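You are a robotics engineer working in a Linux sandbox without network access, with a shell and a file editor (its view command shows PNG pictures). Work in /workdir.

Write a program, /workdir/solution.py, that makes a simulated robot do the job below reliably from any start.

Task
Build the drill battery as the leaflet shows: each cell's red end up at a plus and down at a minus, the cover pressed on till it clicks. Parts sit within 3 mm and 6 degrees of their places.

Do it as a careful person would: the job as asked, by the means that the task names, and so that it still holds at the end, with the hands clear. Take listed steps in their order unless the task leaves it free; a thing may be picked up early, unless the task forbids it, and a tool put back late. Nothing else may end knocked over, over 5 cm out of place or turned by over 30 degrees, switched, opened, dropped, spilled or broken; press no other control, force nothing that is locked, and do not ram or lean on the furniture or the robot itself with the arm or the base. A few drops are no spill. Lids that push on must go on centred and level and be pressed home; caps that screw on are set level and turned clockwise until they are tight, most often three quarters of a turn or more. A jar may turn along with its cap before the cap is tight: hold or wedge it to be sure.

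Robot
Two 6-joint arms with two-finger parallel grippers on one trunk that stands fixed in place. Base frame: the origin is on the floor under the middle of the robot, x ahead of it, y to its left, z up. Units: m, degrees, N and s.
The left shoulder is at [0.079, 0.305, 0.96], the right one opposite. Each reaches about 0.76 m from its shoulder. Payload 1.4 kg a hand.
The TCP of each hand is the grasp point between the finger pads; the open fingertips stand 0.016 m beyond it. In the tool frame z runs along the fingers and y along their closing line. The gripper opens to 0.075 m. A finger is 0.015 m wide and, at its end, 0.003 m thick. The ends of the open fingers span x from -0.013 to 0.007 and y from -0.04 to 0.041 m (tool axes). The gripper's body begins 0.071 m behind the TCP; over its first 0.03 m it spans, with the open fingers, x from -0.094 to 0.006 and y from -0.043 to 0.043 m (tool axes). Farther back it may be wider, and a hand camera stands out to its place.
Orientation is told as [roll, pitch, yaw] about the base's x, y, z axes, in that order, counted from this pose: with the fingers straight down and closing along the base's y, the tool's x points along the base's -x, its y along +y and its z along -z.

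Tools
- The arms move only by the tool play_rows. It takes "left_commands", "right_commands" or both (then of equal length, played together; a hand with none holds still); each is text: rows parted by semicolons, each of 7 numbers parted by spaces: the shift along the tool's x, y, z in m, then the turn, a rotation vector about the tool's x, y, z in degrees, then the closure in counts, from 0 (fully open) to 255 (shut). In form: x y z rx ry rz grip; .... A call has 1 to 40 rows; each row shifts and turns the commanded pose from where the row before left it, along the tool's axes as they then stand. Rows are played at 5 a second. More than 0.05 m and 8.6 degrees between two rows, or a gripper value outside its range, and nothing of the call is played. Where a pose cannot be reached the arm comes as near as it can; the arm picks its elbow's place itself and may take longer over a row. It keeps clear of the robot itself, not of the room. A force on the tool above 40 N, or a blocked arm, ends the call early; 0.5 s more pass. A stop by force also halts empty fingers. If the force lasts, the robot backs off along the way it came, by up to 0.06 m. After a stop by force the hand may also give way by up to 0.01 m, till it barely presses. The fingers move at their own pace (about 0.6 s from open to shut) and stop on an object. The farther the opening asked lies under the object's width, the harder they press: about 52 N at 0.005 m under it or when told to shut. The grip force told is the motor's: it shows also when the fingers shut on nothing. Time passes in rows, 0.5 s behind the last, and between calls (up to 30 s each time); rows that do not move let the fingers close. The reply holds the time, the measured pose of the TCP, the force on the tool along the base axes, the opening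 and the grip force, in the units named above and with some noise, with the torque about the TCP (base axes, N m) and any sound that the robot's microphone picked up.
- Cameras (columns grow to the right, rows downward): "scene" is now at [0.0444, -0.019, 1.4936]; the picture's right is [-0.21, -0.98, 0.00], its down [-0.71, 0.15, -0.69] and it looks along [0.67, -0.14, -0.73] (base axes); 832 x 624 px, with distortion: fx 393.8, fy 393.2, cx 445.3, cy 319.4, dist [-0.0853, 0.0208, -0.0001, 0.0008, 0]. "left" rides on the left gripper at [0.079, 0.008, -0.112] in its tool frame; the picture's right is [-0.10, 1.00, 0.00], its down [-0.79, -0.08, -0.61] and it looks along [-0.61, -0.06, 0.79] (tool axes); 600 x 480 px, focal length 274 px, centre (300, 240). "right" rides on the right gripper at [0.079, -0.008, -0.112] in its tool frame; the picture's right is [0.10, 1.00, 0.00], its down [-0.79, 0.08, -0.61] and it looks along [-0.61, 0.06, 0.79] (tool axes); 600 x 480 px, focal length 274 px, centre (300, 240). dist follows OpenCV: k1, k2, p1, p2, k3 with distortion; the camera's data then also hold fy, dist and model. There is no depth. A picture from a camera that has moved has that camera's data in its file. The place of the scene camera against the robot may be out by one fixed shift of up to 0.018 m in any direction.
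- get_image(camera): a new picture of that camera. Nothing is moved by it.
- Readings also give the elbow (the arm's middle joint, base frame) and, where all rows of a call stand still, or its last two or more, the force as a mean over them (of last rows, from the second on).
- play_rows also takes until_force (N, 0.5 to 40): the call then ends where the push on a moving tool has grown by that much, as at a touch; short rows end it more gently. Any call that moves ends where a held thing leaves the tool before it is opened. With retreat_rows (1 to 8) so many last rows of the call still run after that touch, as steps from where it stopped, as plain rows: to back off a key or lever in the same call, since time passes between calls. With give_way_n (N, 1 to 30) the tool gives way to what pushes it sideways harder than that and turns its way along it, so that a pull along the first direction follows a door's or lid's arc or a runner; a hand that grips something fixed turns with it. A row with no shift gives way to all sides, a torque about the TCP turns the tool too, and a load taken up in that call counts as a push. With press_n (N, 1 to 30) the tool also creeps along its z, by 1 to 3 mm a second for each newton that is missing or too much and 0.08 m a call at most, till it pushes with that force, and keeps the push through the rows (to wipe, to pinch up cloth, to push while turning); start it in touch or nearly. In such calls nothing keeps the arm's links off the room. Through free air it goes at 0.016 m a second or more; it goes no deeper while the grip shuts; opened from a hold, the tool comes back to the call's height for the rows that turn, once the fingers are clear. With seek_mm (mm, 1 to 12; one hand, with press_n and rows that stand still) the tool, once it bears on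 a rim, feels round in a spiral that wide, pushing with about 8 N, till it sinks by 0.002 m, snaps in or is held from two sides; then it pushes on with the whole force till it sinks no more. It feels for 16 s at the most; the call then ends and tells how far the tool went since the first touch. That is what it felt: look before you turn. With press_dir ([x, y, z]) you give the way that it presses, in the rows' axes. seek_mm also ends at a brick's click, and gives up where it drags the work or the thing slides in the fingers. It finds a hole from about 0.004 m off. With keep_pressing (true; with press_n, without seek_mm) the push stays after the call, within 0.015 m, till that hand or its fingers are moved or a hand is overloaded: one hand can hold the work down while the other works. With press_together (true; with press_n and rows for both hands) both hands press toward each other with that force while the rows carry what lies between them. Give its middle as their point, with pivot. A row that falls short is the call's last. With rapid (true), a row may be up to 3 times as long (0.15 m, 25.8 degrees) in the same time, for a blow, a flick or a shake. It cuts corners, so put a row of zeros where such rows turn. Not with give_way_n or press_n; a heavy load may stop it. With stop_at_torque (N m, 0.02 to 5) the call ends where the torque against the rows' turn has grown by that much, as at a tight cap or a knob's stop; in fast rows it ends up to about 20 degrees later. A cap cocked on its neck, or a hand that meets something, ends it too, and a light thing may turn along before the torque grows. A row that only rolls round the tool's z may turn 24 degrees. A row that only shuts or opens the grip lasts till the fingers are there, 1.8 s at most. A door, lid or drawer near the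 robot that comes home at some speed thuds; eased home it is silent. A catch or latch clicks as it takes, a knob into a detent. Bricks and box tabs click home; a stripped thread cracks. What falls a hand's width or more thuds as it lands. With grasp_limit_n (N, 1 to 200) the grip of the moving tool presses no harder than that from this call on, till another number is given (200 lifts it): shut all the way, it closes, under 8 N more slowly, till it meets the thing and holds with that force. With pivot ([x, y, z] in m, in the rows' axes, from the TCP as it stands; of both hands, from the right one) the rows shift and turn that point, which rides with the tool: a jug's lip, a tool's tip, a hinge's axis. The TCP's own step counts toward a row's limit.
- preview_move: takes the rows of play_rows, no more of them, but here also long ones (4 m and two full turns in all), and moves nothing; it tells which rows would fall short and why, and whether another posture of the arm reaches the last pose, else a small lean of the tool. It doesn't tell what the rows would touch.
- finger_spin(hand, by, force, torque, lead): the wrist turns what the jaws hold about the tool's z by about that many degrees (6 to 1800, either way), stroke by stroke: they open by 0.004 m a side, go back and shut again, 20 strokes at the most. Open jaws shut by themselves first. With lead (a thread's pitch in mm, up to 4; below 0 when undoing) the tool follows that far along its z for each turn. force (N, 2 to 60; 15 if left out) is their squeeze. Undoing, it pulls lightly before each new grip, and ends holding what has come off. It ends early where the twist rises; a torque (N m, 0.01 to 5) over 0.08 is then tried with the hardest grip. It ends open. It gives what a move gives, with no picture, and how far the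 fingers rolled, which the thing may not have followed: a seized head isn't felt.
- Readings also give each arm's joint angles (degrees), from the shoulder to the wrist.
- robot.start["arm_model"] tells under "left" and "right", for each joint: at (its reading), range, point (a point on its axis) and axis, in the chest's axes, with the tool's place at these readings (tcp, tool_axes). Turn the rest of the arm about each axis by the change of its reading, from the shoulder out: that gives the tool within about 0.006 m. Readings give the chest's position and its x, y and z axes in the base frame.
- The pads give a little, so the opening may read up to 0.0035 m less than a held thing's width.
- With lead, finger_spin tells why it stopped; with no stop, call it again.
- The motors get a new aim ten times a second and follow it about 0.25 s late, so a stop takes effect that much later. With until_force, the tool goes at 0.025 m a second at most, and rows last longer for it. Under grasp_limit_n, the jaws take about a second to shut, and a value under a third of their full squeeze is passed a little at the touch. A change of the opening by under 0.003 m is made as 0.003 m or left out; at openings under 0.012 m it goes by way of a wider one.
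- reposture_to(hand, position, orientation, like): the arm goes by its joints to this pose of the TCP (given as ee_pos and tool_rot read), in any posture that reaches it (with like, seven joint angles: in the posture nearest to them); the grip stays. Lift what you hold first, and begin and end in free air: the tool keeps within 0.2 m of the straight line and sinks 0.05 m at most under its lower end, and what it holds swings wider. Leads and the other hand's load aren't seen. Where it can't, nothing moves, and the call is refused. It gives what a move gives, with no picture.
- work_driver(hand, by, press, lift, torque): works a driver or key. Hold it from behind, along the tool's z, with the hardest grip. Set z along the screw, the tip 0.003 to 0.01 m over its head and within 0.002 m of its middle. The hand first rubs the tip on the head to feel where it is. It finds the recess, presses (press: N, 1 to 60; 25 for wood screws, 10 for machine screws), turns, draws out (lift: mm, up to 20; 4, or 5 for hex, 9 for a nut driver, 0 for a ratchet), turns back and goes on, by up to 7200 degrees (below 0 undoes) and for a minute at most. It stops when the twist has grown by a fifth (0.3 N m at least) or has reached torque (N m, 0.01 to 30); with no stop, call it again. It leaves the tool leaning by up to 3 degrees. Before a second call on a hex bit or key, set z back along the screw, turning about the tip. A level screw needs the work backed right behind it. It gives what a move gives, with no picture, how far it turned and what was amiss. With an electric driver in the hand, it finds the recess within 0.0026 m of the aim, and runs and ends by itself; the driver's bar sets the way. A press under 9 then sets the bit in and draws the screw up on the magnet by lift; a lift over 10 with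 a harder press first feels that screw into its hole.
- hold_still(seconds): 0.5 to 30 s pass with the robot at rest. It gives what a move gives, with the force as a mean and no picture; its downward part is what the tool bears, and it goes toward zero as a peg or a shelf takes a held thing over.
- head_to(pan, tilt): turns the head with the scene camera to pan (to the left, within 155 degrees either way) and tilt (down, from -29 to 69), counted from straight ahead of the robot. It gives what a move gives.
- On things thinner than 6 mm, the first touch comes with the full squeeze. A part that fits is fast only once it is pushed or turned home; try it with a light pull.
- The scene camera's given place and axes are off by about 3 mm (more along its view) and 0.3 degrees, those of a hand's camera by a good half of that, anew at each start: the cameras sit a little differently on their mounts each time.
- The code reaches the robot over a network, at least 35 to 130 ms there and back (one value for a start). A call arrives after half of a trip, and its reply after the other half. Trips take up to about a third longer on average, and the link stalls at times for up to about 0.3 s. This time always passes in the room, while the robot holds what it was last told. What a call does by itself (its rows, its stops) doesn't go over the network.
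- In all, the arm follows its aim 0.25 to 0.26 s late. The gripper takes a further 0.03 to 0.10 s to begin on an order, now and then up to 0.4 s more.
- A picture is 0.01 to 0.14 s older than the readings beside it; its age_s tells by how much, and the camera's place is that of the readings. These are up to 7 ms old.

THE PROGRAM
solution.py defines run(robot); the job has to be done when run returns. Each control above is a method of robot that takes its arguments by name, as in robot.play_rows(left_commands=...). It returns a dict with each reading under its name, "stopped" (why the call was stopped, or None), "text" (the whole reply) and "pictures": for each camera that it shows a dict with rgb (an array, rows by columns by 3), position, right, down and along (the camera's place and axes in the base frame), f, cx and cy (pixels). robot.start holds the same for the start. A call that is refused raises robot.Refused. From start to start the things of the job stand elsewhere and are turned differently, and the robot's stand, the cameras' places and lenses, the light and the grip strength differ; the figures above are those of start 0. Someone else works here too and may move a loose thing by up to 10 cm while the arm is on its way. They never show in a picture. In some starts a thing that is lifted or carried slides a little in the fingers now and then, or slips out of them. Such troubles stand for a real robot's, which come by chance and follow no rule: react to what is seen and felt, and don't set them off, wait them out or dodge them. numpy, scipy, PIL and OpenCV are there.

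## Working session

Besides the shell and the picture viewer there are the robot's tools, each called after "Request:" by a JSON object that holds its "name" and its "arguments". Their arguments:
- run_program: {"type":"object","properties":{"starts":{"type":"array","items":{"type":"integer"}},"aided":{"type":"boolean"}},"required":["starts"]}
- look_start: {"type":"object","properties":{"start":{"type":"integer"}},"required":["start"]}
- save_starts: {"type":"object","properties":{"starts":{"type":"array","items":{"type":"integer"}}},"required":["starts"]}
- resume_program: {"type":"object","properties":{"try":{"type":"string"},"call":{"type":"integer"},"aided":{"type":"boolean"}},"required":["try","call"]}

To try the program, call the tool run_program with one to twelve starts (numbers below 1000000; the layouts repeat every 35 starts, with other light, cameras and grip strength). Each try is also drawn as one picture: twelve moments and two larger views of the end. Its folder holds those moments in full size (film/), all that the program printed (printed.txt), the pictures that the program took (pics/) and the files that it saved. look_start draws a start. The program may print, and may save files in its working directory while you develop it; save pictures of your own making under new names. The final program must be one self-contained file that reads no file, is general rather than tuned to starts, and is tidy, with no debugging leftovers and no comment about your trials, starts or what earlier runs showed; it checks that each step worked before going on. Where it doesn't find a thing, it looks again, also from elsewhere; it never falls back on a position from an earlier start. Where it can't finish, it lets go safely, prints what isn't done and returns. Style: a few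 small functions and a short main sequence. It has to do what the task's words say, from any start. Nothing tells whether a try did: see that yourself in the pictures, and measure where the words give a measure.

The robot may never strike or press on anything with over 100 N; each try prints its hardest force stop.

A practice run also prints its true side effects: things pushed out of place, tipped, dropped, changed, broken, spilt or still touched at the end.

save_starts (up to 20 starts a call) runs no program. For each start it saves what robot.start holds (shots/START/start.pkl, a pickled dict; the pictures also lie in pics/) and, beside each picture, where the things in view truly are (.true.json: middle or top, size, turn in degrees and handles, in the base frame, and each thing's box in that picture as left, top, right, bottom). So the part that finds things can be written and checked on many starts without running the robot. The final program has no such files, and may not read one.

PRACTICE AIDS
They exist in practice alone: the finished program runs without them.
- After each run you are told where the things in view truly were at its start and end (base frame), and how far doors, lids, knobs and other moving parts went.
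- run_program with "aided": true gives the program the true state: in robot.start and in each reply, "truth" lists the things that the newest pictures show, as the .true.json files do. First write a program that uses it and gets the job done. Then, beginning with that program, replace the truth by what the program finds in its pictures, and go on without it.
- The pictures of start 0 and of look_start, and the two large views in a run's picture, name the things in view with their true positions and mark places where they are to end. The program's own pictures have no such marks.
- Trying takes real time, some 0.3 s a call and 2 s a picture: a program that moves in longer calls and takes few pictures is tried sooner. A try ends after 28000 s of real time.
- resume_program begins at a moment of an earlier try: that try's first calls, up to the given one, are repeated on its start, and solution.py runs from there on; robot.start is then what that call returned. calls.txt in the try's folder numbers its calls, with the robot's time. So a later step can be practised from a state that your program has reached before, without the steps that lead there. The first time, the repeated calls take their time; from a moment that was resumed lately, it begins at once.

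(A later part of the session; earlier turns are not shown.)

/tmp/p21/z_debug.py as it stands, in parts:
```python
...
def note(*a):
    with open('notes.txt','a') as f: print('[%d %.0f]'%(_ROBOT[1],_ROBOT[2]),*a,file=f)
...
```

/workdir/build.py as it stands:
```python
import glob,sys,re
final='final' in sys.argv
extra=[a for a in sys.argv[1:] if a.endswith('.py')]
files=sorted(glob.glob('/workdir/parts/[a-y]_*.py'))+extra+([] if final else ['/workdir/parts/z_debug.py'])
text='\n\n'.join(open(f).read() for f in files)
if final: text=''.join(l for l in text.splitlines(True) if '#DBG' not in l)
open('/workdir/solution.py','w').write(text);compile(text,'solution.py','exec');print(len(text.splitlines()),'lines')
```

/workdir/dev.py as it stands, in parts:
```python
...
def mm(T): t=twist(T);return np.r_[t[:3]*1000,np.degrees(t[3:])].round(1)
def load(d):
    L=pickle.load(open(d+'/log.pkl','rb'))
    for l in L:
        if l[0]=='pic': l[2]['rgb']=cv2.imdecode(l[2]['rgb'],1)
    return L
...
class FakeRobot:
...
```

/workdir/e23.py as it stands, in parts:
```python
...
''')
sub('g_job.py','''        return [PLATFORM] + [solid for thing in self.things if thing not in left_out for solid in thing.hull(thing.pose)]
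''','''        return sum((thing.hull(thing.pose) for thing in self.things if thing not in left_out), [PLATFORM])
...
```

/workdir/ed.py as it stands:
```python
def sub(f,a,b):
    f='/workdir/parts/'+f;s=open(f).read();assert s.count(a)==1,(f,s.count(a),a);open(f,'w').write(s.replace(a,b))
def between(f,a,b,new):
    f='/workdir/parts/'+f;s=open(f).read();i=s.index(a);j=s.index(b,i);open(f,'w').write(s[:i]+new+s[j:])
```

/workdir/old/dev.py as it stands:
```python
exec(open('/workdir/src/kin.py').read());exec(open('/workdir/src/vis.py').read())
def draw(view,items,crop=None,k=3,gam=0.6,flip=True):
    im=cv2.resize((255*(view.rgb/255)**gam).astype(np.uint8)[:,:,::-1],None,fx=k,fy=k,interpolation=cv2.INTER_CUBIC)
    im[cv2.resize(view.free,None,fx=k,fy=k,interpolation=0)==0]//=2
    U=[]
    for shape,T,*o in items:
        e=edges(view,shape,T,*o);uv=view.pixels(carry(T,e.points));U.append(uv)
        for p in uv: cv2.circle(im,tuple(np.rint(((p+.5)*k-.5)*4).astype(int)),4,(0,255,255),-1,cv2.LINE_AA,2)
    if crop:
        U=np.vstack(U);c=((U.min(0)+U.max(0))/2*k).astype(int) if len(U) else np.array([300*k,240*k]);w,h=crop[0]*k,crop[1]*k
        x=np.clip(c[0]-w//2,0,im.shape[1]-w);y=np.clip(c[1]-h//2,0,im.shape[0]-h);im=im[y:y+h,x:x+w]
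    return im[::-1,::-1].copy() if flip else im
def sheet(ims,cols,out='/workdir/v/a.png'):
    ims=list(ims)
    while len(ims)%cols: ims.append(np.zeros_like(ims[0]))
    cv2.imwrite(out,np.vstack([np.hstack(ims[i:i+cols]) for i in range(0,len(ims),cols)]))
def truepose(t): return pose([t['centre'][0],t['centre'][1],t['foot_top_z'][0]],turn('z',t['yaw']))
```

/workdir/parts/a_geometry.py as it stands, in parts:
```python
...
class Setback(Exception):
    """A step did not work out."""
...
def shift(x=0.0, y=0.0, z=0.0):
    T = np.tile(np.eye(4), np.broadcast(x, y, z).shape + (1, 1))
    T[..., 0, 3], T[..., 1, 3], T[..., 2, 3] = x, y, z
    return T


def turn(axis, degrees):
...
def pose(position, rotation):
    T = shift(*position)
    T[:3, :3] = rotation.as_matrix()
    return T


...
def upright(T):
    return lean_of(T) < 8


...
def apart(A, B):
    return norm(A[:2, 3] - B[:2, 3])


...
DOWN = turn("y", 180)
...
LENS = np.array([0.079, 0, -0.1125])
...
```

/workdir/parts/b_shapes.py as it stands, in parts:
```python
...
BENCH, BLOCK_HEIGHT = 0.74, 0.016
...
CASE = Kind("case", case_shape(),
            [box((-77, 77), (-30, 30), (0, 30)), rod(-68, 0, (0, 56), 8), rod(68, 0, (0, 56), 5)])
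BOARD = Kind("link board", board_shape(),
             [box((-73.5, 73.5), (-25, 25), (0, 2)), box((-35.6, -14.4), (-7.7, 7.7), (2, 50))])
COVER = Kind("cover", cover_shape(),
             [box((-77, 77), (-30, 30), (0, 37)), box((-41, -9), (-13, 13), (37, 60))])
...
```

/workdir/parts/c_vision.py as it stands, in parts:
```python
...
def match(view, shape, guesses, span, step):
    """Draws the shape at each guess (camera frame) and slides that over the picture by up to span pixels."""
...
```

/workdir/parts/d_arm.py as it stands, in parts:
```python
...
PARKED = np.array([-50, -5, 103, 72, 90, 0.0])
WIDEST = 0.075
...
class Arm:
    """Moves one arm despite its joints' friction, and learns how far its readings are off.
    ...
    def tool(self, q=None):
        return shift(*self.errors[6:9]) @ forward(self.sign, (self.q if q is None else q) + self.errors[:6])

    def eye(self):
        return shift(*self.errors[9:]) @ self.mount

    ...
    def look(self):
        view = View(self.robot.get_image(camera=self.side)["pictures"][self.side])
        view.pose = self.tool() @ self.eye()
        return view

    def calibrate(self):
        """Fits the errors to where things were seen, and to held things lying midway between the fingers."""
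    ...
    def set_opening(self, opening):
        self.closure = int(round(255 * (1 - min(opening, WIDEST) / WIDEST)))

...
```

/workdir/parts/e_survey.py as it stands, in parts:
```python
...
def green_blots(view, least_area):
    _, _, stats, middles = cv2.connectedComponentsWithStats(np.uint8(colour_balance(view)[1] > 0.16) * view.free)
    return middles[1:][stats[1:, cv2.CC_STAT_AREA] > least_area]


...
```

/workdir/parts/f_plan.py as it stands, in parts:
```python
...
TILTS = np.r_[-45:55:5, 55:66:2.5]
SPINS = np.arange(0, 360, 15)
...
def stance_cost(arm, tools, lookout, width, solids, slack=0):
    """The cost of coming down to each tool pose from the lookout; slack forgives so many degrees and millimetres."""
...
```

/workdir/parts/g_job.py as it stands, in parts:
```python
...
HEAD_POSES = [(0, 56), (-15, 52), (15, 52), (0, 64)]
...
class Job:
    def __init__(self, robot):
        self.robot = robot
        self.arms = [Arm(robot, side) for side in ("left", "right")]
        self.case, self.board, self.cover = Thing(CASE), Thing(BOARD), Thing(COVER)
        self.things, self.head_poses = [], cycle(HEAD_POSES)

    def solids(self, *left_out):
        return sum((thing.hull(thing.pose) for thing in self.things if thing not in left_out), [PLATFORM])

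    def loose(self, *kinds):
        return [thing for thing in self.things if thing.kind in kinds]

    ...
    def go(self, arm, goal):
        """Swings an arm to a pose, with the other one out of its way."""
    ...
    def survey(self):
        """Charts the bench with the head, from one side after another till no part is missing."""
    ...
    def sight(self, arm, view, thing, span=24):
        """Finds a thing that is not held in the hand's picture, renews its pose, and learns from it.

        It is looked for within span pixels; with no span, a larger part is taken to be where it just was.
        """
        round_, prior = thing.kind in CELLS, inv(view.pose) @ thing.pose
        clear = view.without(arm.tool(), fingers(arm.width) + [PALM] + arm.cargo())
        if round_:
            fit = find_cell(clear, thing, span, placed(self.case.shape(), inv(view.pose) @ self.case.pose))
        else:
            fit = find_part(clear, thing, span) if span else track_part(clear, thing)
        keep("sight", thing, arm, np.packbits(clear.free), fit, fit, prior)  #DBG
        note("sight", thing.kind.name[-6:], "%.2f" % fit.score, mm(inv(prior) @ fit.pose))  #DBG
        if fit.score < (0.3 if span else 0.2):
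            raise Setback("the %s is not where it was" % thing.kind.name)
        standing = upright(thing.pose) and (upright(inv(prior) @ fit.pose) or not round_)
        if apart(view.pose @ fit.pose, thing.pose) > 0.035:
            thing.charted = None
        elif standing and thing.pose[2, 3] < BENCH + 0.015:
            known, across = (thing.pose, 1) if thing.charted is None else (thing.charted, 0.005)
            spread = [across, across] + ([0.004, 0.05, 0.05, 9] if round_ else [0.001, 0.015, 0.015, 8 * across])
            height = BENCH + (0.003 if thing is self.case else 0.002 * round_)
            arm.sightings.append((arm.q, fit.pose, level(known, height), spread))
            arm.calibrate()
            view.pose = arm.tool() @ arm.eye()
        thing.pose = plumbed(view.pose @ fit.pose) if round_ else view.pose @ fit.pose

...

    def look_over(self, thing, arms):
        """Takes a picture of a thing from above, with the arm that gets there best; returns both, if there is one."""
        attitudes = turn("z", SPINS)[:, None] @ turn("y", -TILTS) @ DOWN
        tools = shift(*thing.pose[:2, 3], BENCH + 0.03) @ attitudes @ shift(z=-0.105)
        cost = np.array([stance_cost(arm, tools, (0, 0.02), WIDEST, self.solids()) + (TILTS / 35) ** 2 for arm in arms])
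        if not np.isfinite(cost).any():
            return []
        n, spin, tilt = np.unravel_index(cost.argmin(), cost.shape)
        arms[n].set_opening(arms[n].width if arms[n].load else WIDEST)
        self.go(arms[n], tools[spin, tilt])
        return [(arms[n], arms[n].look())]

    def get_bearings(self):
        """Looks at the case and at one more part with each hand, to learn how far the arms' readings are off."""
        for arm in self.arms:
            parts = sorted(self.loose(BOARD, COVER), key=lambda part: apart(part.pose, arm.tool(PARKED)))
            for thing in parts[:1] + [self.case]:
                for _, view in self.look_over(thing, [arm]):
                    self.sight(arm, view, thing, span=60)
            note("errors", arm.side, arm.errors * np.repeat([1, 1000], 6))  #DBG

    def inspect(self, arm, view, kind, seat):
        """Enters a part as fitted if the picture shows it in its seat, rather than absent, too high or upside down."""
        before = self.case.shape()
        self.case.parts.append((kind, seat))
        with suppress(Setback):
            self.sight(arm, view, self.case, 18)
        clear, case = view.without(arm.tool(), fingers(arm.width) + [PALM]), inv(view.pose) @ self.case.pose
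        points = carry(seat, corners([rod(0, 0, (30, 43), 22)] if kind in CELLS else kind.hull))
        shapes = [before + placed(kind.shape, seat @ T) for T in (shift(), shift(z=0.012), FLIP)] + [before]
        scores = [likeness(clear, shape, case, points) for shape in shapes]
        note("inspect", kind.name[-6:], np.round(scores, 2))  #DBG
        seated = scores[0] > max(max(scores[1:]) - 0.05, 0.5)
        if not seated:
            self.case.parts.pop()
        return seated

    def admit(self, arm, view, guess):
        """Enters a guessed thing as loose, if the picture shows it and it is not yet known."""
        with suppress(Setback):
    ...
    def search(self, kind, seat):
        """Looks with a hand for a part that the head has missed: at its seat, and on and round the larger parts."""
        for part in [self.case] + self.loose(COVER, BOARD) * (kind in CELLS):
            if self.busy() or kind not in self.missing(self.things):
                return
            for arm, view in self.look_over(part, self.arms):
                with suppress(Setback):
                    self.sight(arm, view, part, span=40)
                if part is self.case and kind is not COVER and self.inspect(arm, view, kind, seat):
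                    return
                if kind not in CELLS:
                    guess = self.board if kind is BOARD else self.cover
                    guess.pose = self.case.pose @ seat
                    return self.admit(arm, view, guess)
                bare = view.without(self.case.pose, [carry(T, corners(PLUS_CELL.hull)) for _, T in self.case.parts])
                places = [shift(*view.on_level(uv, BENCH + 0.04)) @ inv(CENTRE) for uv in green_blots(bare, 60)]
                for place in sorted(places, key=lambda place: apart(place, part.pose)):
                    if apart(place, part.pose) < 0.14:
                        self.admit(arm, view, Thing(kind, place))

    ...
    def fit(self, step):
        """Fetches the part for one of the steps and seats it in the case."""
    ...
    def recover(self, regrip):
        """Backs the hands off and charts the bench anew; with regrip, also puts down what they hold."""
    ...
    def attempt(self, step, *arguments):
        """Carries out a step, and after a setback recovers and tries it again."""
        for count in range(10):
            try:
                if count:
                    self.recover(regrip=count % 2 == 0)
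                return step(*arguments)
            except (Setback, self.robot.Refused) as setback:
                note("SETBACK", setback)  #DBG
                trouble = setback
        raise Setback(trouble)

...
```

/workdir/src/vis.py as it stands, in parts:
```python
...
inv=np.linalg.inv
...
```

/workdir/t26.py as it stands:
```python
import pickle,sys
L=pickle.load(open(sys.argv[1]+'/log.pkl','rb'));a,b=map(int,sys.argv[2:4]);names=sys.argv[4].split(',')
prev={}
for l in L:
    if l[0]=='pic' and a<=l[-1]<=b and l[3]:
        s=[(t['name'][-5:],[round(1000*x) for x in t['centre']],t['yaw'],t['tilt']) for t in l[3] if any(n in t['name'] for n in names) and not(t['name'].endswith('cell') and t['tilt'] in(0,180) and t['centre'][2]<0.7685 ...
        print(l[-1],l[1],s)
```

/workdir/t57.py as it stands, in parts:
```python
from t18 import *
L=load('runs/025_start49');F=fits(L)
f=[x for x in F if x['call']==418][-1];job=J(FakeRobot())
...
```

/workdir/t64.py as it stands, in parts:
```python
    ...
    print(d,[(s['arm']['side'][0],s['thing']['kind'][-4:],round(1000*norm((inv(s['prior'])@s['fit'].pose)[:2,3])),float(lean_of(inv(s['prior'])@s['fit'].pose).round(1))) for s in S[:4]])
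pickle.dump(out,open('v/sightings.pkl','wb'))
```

```bash
cd /workdir && python t26.py runs/026_start85 0 20 cover,case; python t26.py runs/026_start84 0 56 board,case | cut -c1-170; python t26.py runs/026_start84 30 44 cell,all | cut -c1-400
```

```text
4 scene [(' case', [409, 51, 771], 124.0, 0), ('cover', [287, -139, 770], -78.0, 0)]
7 left [(' case', [409, 51, 771], 124.0, 0), ('cover', [287, -139, 770], -78.0, 0)]
9 left [(' case', [409, 51, 771], 124.0, 0), ('cover', [287, -139, 770], -78.0, 0)]
13 right [(' case', [409, 51, 771], 124.0, 0), ('cover', [275, -190, 770], -74.0, 0)]
15 right [(' case', [409, 51, 771], 124.0, 0), ('cover', [275, -190, 770], -74.0, 0)]
19 left [(' case', [409, 51, 771], 124.0, 0), ('cover', [275, -190, 770], -74.0, 0)]
4 scene [(' case', [433, -66, 771], -118.0, 0), ('board', [283, -146, 765], -75.0, 0)]
7 left [(' case', [433, -66, 771], -118.0, 0), ('board', [283, -146, 765], -75.0, 0)]
9 left [(' case', [433, -66, 771], -118.0, 0), ('board', [283, -146, 765], -75.0, 0)]
13 right [(' case', [433, -66, 771], -118.0, 0), ('board', [283, -146, 765], -75.0, 0)]
15 right [(' case', [433, -66, 771], -118.0, 0), ('board', [283, -146, 765], -75.0, 0)]
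17 right [(' case', [433, -66, 771], -118.0, 0), ('board', [283, -146, 765], -75.0, 0)]
19 right [(' case', [433, -66, 771], -118.0, 0), ('board', [283, -146, 765], -75.0, 0)]
23 right [(' case', [426, -69, 826], -118.0, 1), ('board', [283, -146, 765], -75.0, 0)]
25 right [(' case', [365, -147, 828], -89.0, 1), ('board', [283, -146, 765], -75.0, 0)]
32 scene [(' case', [365, -146, 771], -89.0, 0), ('board', [283, -146, 765], -75.0, 0)]
35 left [(' case', [365, -146, 771], -89.0, 0), ('board', [283, -146, 765], -75.0, 0)]
37 left [(' case', [365, -146, 771], -89.0, 0), ('board', [283, -146, 765], -75.0, 0)]
41 left [(' case', [365, -146, 771], -89.0, 0), ('board', [283, -146, 765], -75.0, 0)]
43 left [(' case', [365, -146, 771], -89.0, 0), ('board', [283, -146, 765], -75.0, 0)]
48 scene [(' case', [365, -146, 771], -89.0, 0), ('board', [283, -146, 765], -75.0, 0)]
50 scene [(' case', [365, -146, 771], -89.0, 0), ('board', [283, -146, 765], -75.0, 0)]
53 left [(' case', [365, -146, 771], -89.0, 0), ('board', [283, -146, 765], -75.0, 0)]
55 left [(' case', [365, -146, 771], -89.0, 0), ('board', [283, -146, 765], -75.0, 0)]
32 scene [(' cell', [291, 100, 761], -24.0, 0), (' cell', [375, 130, 765], 90.0, 180), (' cell', [375, 75, 765], 90.0, 180), (' cell', [328, 249, 761], 71.0, 0), (' cell', [651, 94, 761], -45.0, 0), (' cell', [367, -351, 765], 93.0, 180), (' cell', [370, -406, 765], 93.0, 0), (' cell', [373, -461, 765], 93.0, 180), (' cell', [427, -348, 765], 93.0, 180), (' cell', [488, -312, 761], -7.0, 0), ('blo
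35 left [(' cell', [291, 100, 761], -24.0, 0), (' cell', [375, 130, 765], 90.0, 180), (' cell', [375, 75, 765], 90.0, 180), (' cell', [328, 249, 761], 71.0, 0), (' cell', [651, 94, 761], -45.0, 0), (' cell', [367, -351, 765], 93.0, 180), (' cell', [370, -406, 765], 93.0, 0), (' cell', [373, -461, 765], 93.0, 180), (' cell', [427, -348, 765], 93.0, 180), (' cell', [488, -312, 761], -7.0, 0), ('bloc
37 left [(' cell', [291, 100, 761], -24.0, 0), (' cell', [375, 130, 765], 90.0, 180), (' cell', [375, 75, 765], 90.0, 180), (' cell', [328, 249, 761], 71.0, 0), (' cell', [651, 94, 761], -45.0, 0), (' cell', [367, -351, 765], 93.0, 180), (' cell', [370, -406, 765], 93.0, 0), (' cell', [373, -461, 765], 93.0, 180), (' cell', [427, -348, 765], 93.0, 180), (' cell', [488, -312, 761], -7.0, 0), ('bloc
41 left [(' cell', [291, 100, 761], -24.0, 0), (' cell', [375, 130, 765], 90.0, 180), (' cell', [374, 77, 826], 90.0, 176), (' cell', [328, 249, 761], 71.0, 0), (' cell', [651, 94, 761], -45.0, 0), (' cell', [367, -351, 765], 93.0, 180), (' cell', [370, -406, 765], 93.0, 0), (' cell', [373, -461, 765], 93.0, 180), (' cell', [427, -348, 765], 93.0, 180), (' cell', [488, -312, 761], -7.0, 0), ('bloc
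43 left [(' cell', [291, 100, 761], -24.0, 0), (' cell', [375, 130, 765], 90.0, 180), (' cell', [359, -156, 836], 60.0, 177), (' cell', [328, 249, 761], 71.0, 0), (' cell', [651, 94, 761], -45.0, 0), (' cell', [367, -351, 765], 93.0, 180), (' cell', [370, -406, 765], 93.0, 0), (' cell', [373, -461, 765], 93.0, 180), (' cell', [427, -348, 765], 93.0, 180), (' cell', [488, -312, 761], -7.0, 0), ('bl
```

```bash
cd /workdir && cat > e24.py <<'EOF'
from ed import *
sub('g_job.py','''        if apart(view.pose @ fit.pose, thing.pose) > 0.035:
''','''        if apart(view.pose @ fit.pose, thing.pose) > 0.035 and len(arm.sightings) > 1:
''')
between('g_job.py','    def look_over(','    def inspect(','''    def look_over(self, thing, arms):
        """Takes a picture of a thing from above and from a new side, if one of the arms gets there.

        Returns a list that holds that arm and its view.
        """
        attitudes = turn("z", SPINS)[:, None] @ turn("y", -TILTS) @ DOWN
        tools = shift(*thing.pose[:2, 3], BENCH + 0.03) @ attitudes @ shift(z=-0.105)
        lenses = (tools @ shift(*LENS))[..., :3, 3]
        worn = sum(1.5 * np.exp(-(norm(lenses - lens, axis=-1) / 0.07) ** 2) for lens in self.viewpoints)
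        cost = np.array([stance_cost(arm, tools, (0, 0.02), WIDEST, self.solids()) + (TILTS / 35) ** 2 + worn
                         for arm in arms])
        if not np.isfinite(cost).any():
            return []
        n, spin, tilt = np.unravel_index(cost.argmin(), cost.shape)
        arms[n].set_opening(arms[n].width if arms[n].load else WIDEST)
        self.go(arms[n], tools[spin, tilt])
        self.viewpoints.append(lenses[spin, tilt])
        return [(arms[n], arms[n].look())]

    def get_bearings(self):
        """Learns afresh how far the arms' readings are off, from a look with each hand at the case and one more part.

        That holds only if the head finds the parts still where it had charted them.
        """
        parts = self.loose(CASE, BOARD, COVER)
        charted = [part.pose if part.charted is None else part.charted for part in parts]
        for arm in self.arms:
            arm.errors, arm.sightings, self.viewpoints = np.zeros(12), [], []
            nearest = sorted(self.loose(BOARD, COVER), key=lambda part: apart(part.pose, arm.tool(PARKED)))
            for thing in nearest[:1] + [self.case]:
                for _, view in self.look_over(thing, [arm]):
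                    self.sight(arm, view, thing, span=60)
            note("errors", arm.side, arm.errors * np.repeat([1, 1000], 6))  #DBG
        self.viewpoints = []
        self.survey()
        if any(apart(part.pose, before) > 0.015 for part, before in zip(parts, charted)):
            raise Setback("a part has been moved")

''')
sub('g_job.py','self.things, self.head_poses = [], cycle(HEAD_POSES)','self.things, self.viewpoints, self.head_poses = [], [], cycle(HEAD_POSES)')
sub('g_job.py','green_blots(bare, 60)','green_blots(bare, 40)')
sub('g_job.py','''                    self.recover(regrip=count % 2 == 0)
''','''                    self.recover(regrip=count % 2 == 0)
                if count in (4, 8):
                    self.get_bearings()
''')
EOF
python e24.py; sed -n '/def attempt/,/raise Setback(trouble)/p' parts/g_job.py; grep -h "chart " runs/026_start8[2478]/notes.txt | awk '{print}' | head -0
python - <<'EOF'
import re,glob,numpy as np
# repeatability of the head's chart between head poses for parts that did not move
for d in sorted(glob.glob('/workdir/runs/02[56]_*')):
    P={}
    for line in open(d+'/notes.txt'):
        m=re.match(r'\[(\d+) \d+\] chart (.*?) ([\d.]+) \[(.*)\]',line)
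        if m and float(m.group(3))>0.6 and m.group(2)!='case': P.setdefault(m.group(2),[]).append(np.array(m.group(4).split(),float)[:2])
    print(d[-7:],{k:np.sort(np.linalg.norm(np.diff(v,axis=0),axis=1))[-3:].round().tolist() for k,v in P.items() if len(v)>1})
EOF
```

```text
    def attempt(self, step, *arguments):
        """Carries out a step, and after a setback recovers and tries it again."""
        for count in range(10):
            try:
                if count:
                    self.recover(regrip=count % 2 == 0)
                if count in (4, 8):
                    self.get_bearings()
                return step(*arguments)
            except (Setback, self.robot.Refused) as setback:
                note("SETBACK", setback)  #DBG
                trouble = setback
        raise Setback(trouble)
start40 {'link board': [3.0, 3.0, 3.0], 'cover': [2.0, 4.0, 60.0]}
start44 {'link board': [2.0, 2.0, 2.0], 'cover': [1.0, 1.0, 1.0]}
start49 {'link board': [4.0, 4.0, 5.0], 'cover': [4.0, 4.0, 4.0]}
start50 {'link board': [2.0, 2.0, 2.0], 'cover': [2.0, 2.0, 2.0]}
start51 {'link board': [1.0, 1.0, 1.0], 'cover': [2.0, 4.0, 4.0]}
start53 {'link board': [4.0, 5.0, 5.0], 'cover': [4.0, 4.0, 4.0]}
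start75 {'link board': [2.0, 2.0, 3.0], 'cover': [2.0, 2.0, 2.0]}
start82 {'link board': [3.0, 3.0, 3.0], 'cover': [3.0, 3.0, 5.0]}
start84 {'link board': [5.0, 5.0, 6.0], 'cover': [7.0, 8.0, 9.0]}
start85 {'link board': [3.0, 5.0, 5.0], 'cover': [3.0, 4.0, 55.0]}
start87 {'link board': [1.0, 1.0, 1.0], 'cover': [2.0, 2.0, 3.0]}
start88 {'link board': [2.0, 3.0, 3.0], 'cover': [4.0, 4.0, 5.0]}
```

```bash
cd /workdir && cat > t65.py <<'EOF'
from dev import *
D=pickle.load(open('v/sightings.pkl','rb'));R=[]
for d,(S,ch) in D.items():
    for s in S[4:]:
        T=inv(s['prior'])@s['fit'].pose
        if 'cell' in s['thing']['kind'] and upright(s['thing']['pose']) and upright(T) and s['fit'].score>0.3: R.append((norm(T[:2,3])*1000,d[5:],s['call'],s['arm']['side'][0],s['fit'].score))
R.sort(reverse=True);print(len(R),np.percentile([r[0] for r in R],[50,90,97]))
for r in R[:16]: print('%.0f %s %d %s %.2f'%r)
# replay the bearings of start 84 and 85 with the new rule
for d in ('runs/026_start84','runs/025_start49','runs/026_start88'):
    S,ch=D[d];C={n:T for c,n,T in ch if c<=6}
    for side in ('left','right'):
        arm=Arm(FakeRobot(),side)
        for s in [s for s in S[:4] if s['arm']['side']==side]:
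            arm.mount=s['arm']['mount'];k=s['thing']['kind'];arm.q=s['arm']['q']
            before=apart(arm.tool()@arm.eye()@s['fit'].pose,C[k])
            arm.sightings.append((arm.q,s['fit'].pose,C[k],[0.005,0.005,0.001,0.015,0.015,0.04]));arm.calibrate()
            print(d[-7:],side,k,'%.0f -> %.0f'%(1000*before,1000*apart(arm.tool()@arm.eye()@s['fit'].pose,C[k])),(arm.errors*np.repeat([1,1000],6)).round(1))
        for s in [s for s in S[4:] if s['arm']['side']==side and 'cell' in s['thing']['kind']][:1]:
            print('   first cell',s['call'],mm(arm.tool(s['arm']['q'])@arm.eye()@s['fit'].pose)[:3],'charted',mm(s['thing']['pose'])[:3])
EOF
python t65.py
```

```text
644 [ 1.6786  5.5523 12.8618]
36 023_start19 80 r 0.71
33 025_start50 271 l 0.80
33 025_start49 268 r 0.65
32 023_start18 186 l 0.79
30 026_start84 35 l 0.54
26 025_start40 108 r 0.36
25 025_start40 140 r 0.36
24 023_start1 238 l 0.79
23 023_start1 293 l 0.81
18 026_start75 175 r 0.70
18 026_start75 146 r 0.58
18 026_start75 114 r 0.67
16 025_start49 112 r 0.59
15 023_start19 321 r 0.65
15 025_start40 116 r 0.57
14 025_start50 146 l 0.74
start84 left link board 43 -> 2 [  0.3  -0.   -0.2  -3.5  -0.4   1.  -13.9 -14.8  -2.8  -0.1  -0.3   0.1]
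start84 left case 11 -> 6 [  0.4  -0.1  -0.2  -3.   -0.7   1.5 -11.3 -19.6  -2.9   0.   -0.4   0.1]
   first cell 35 [371.6  54.1 741.6] charted [373.4 120.3 742. ]
start84 right cover 14 -> 2 [ -0.2   0.1  -0.    0.1  -0.9   0.7  -0.6 -16.7  -1.5  -0.1  -0.3   0. ]
start84 right case 3 -> 1 [ -0.3   0.5   0.   -0.1  -0.9   1.2  -0.3 -18.1   0.    0.1  -0.3  -0. ]
   first cell 72 [ 484.3 -328.9  738.2] charted [ 483.2 -330.   742. ]
start49 left link board 25 -> 2 [  0.2  -0.1  -0.1  -4.    0.5   0.8 -14.9  -0.5  -6.7   0.2  -0.2   0.1]
start49 left case 3 -> 2 [  0.   -0.2  -0.1  -3.5  -0.3   1.9 -12.1   0.1  -5.5   0.1  -0.1   0.1]
   first cell 35 [373.9  75.8 743. ] charted [372.9  75.3 742. ]
start49 right cover 6 -> 0 [-0.1  0.  -0.  -0.1 -1.3  0.8  1.  -1.9 -0.9 -0.  -0.   0. ]
start49 right case 5 -> 2 [-0.   0.5  0.  -0.3 -1.4  0.2  0.4 -3.8  0.9  0.3  0.2 -0.1]
   first cell 61 [ 363.9 -351.8  748.4] charted [ 351.2 -352.4  758.5]
start88 left link board 16 -> 1 [ -0.   -0.3  -0.1  -2.5  -0.7   1.9 -10.7  -5.2   1.7   0.2  -0.1  -0. ]
start88 left case 2 -> 1 [  0.    0.4  -0.1  -2.9  -0.6   2.2 -11.1  -4.7   3.9   0.3  -0.2  -0.1]
   first cell 38 [342.7 218.  746.3] charted [343.1 219.2 742. ]
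start88 right cover 27 -> 1 [-0.2  0.2  0.2  2.   1.6  1.2  8.5 -8.3 -2.2 -0.  -0.2  0. ]
start88 right case 1 -> 1 [-0.2 -0.2  0.2  2.5  2.1  0.8  8.9 -5.3 -3.7 -0.1 -0.1  0.1]
   first cell 79 [ 470.6 -311.2  742.9] charted [ 476.9 -315.1  742. ]
```

```bash
cd /workdir && mkdir -p old/v22 && cp parts/*.py old/v22/ && python t18.py 0 5 | cut -c1-200 && python build.py
```

```text
0: (2s) | r0.8/20/76  r0.6/20/73  r0.7/25/73  r1.0/30/73  r1.0/30/77  l3.3/50/61  r2.0/35/97  l2.0/40/62  l1.8/35/58  l2.3/45/83  l2.4/50/58  r0.7/25/84  5s
5: (8s) | l0.3/10/78  l0.4/15/77  l0.4/15/67  l0.4/20/66  r0.8/5/82  r1.1/25/105  r1.2/20/99  r1.2/20/103  r1.2/20/105  l2.5/45/99  l1.4/-5/80  r0.6/15/88  12s
1528 lines
```

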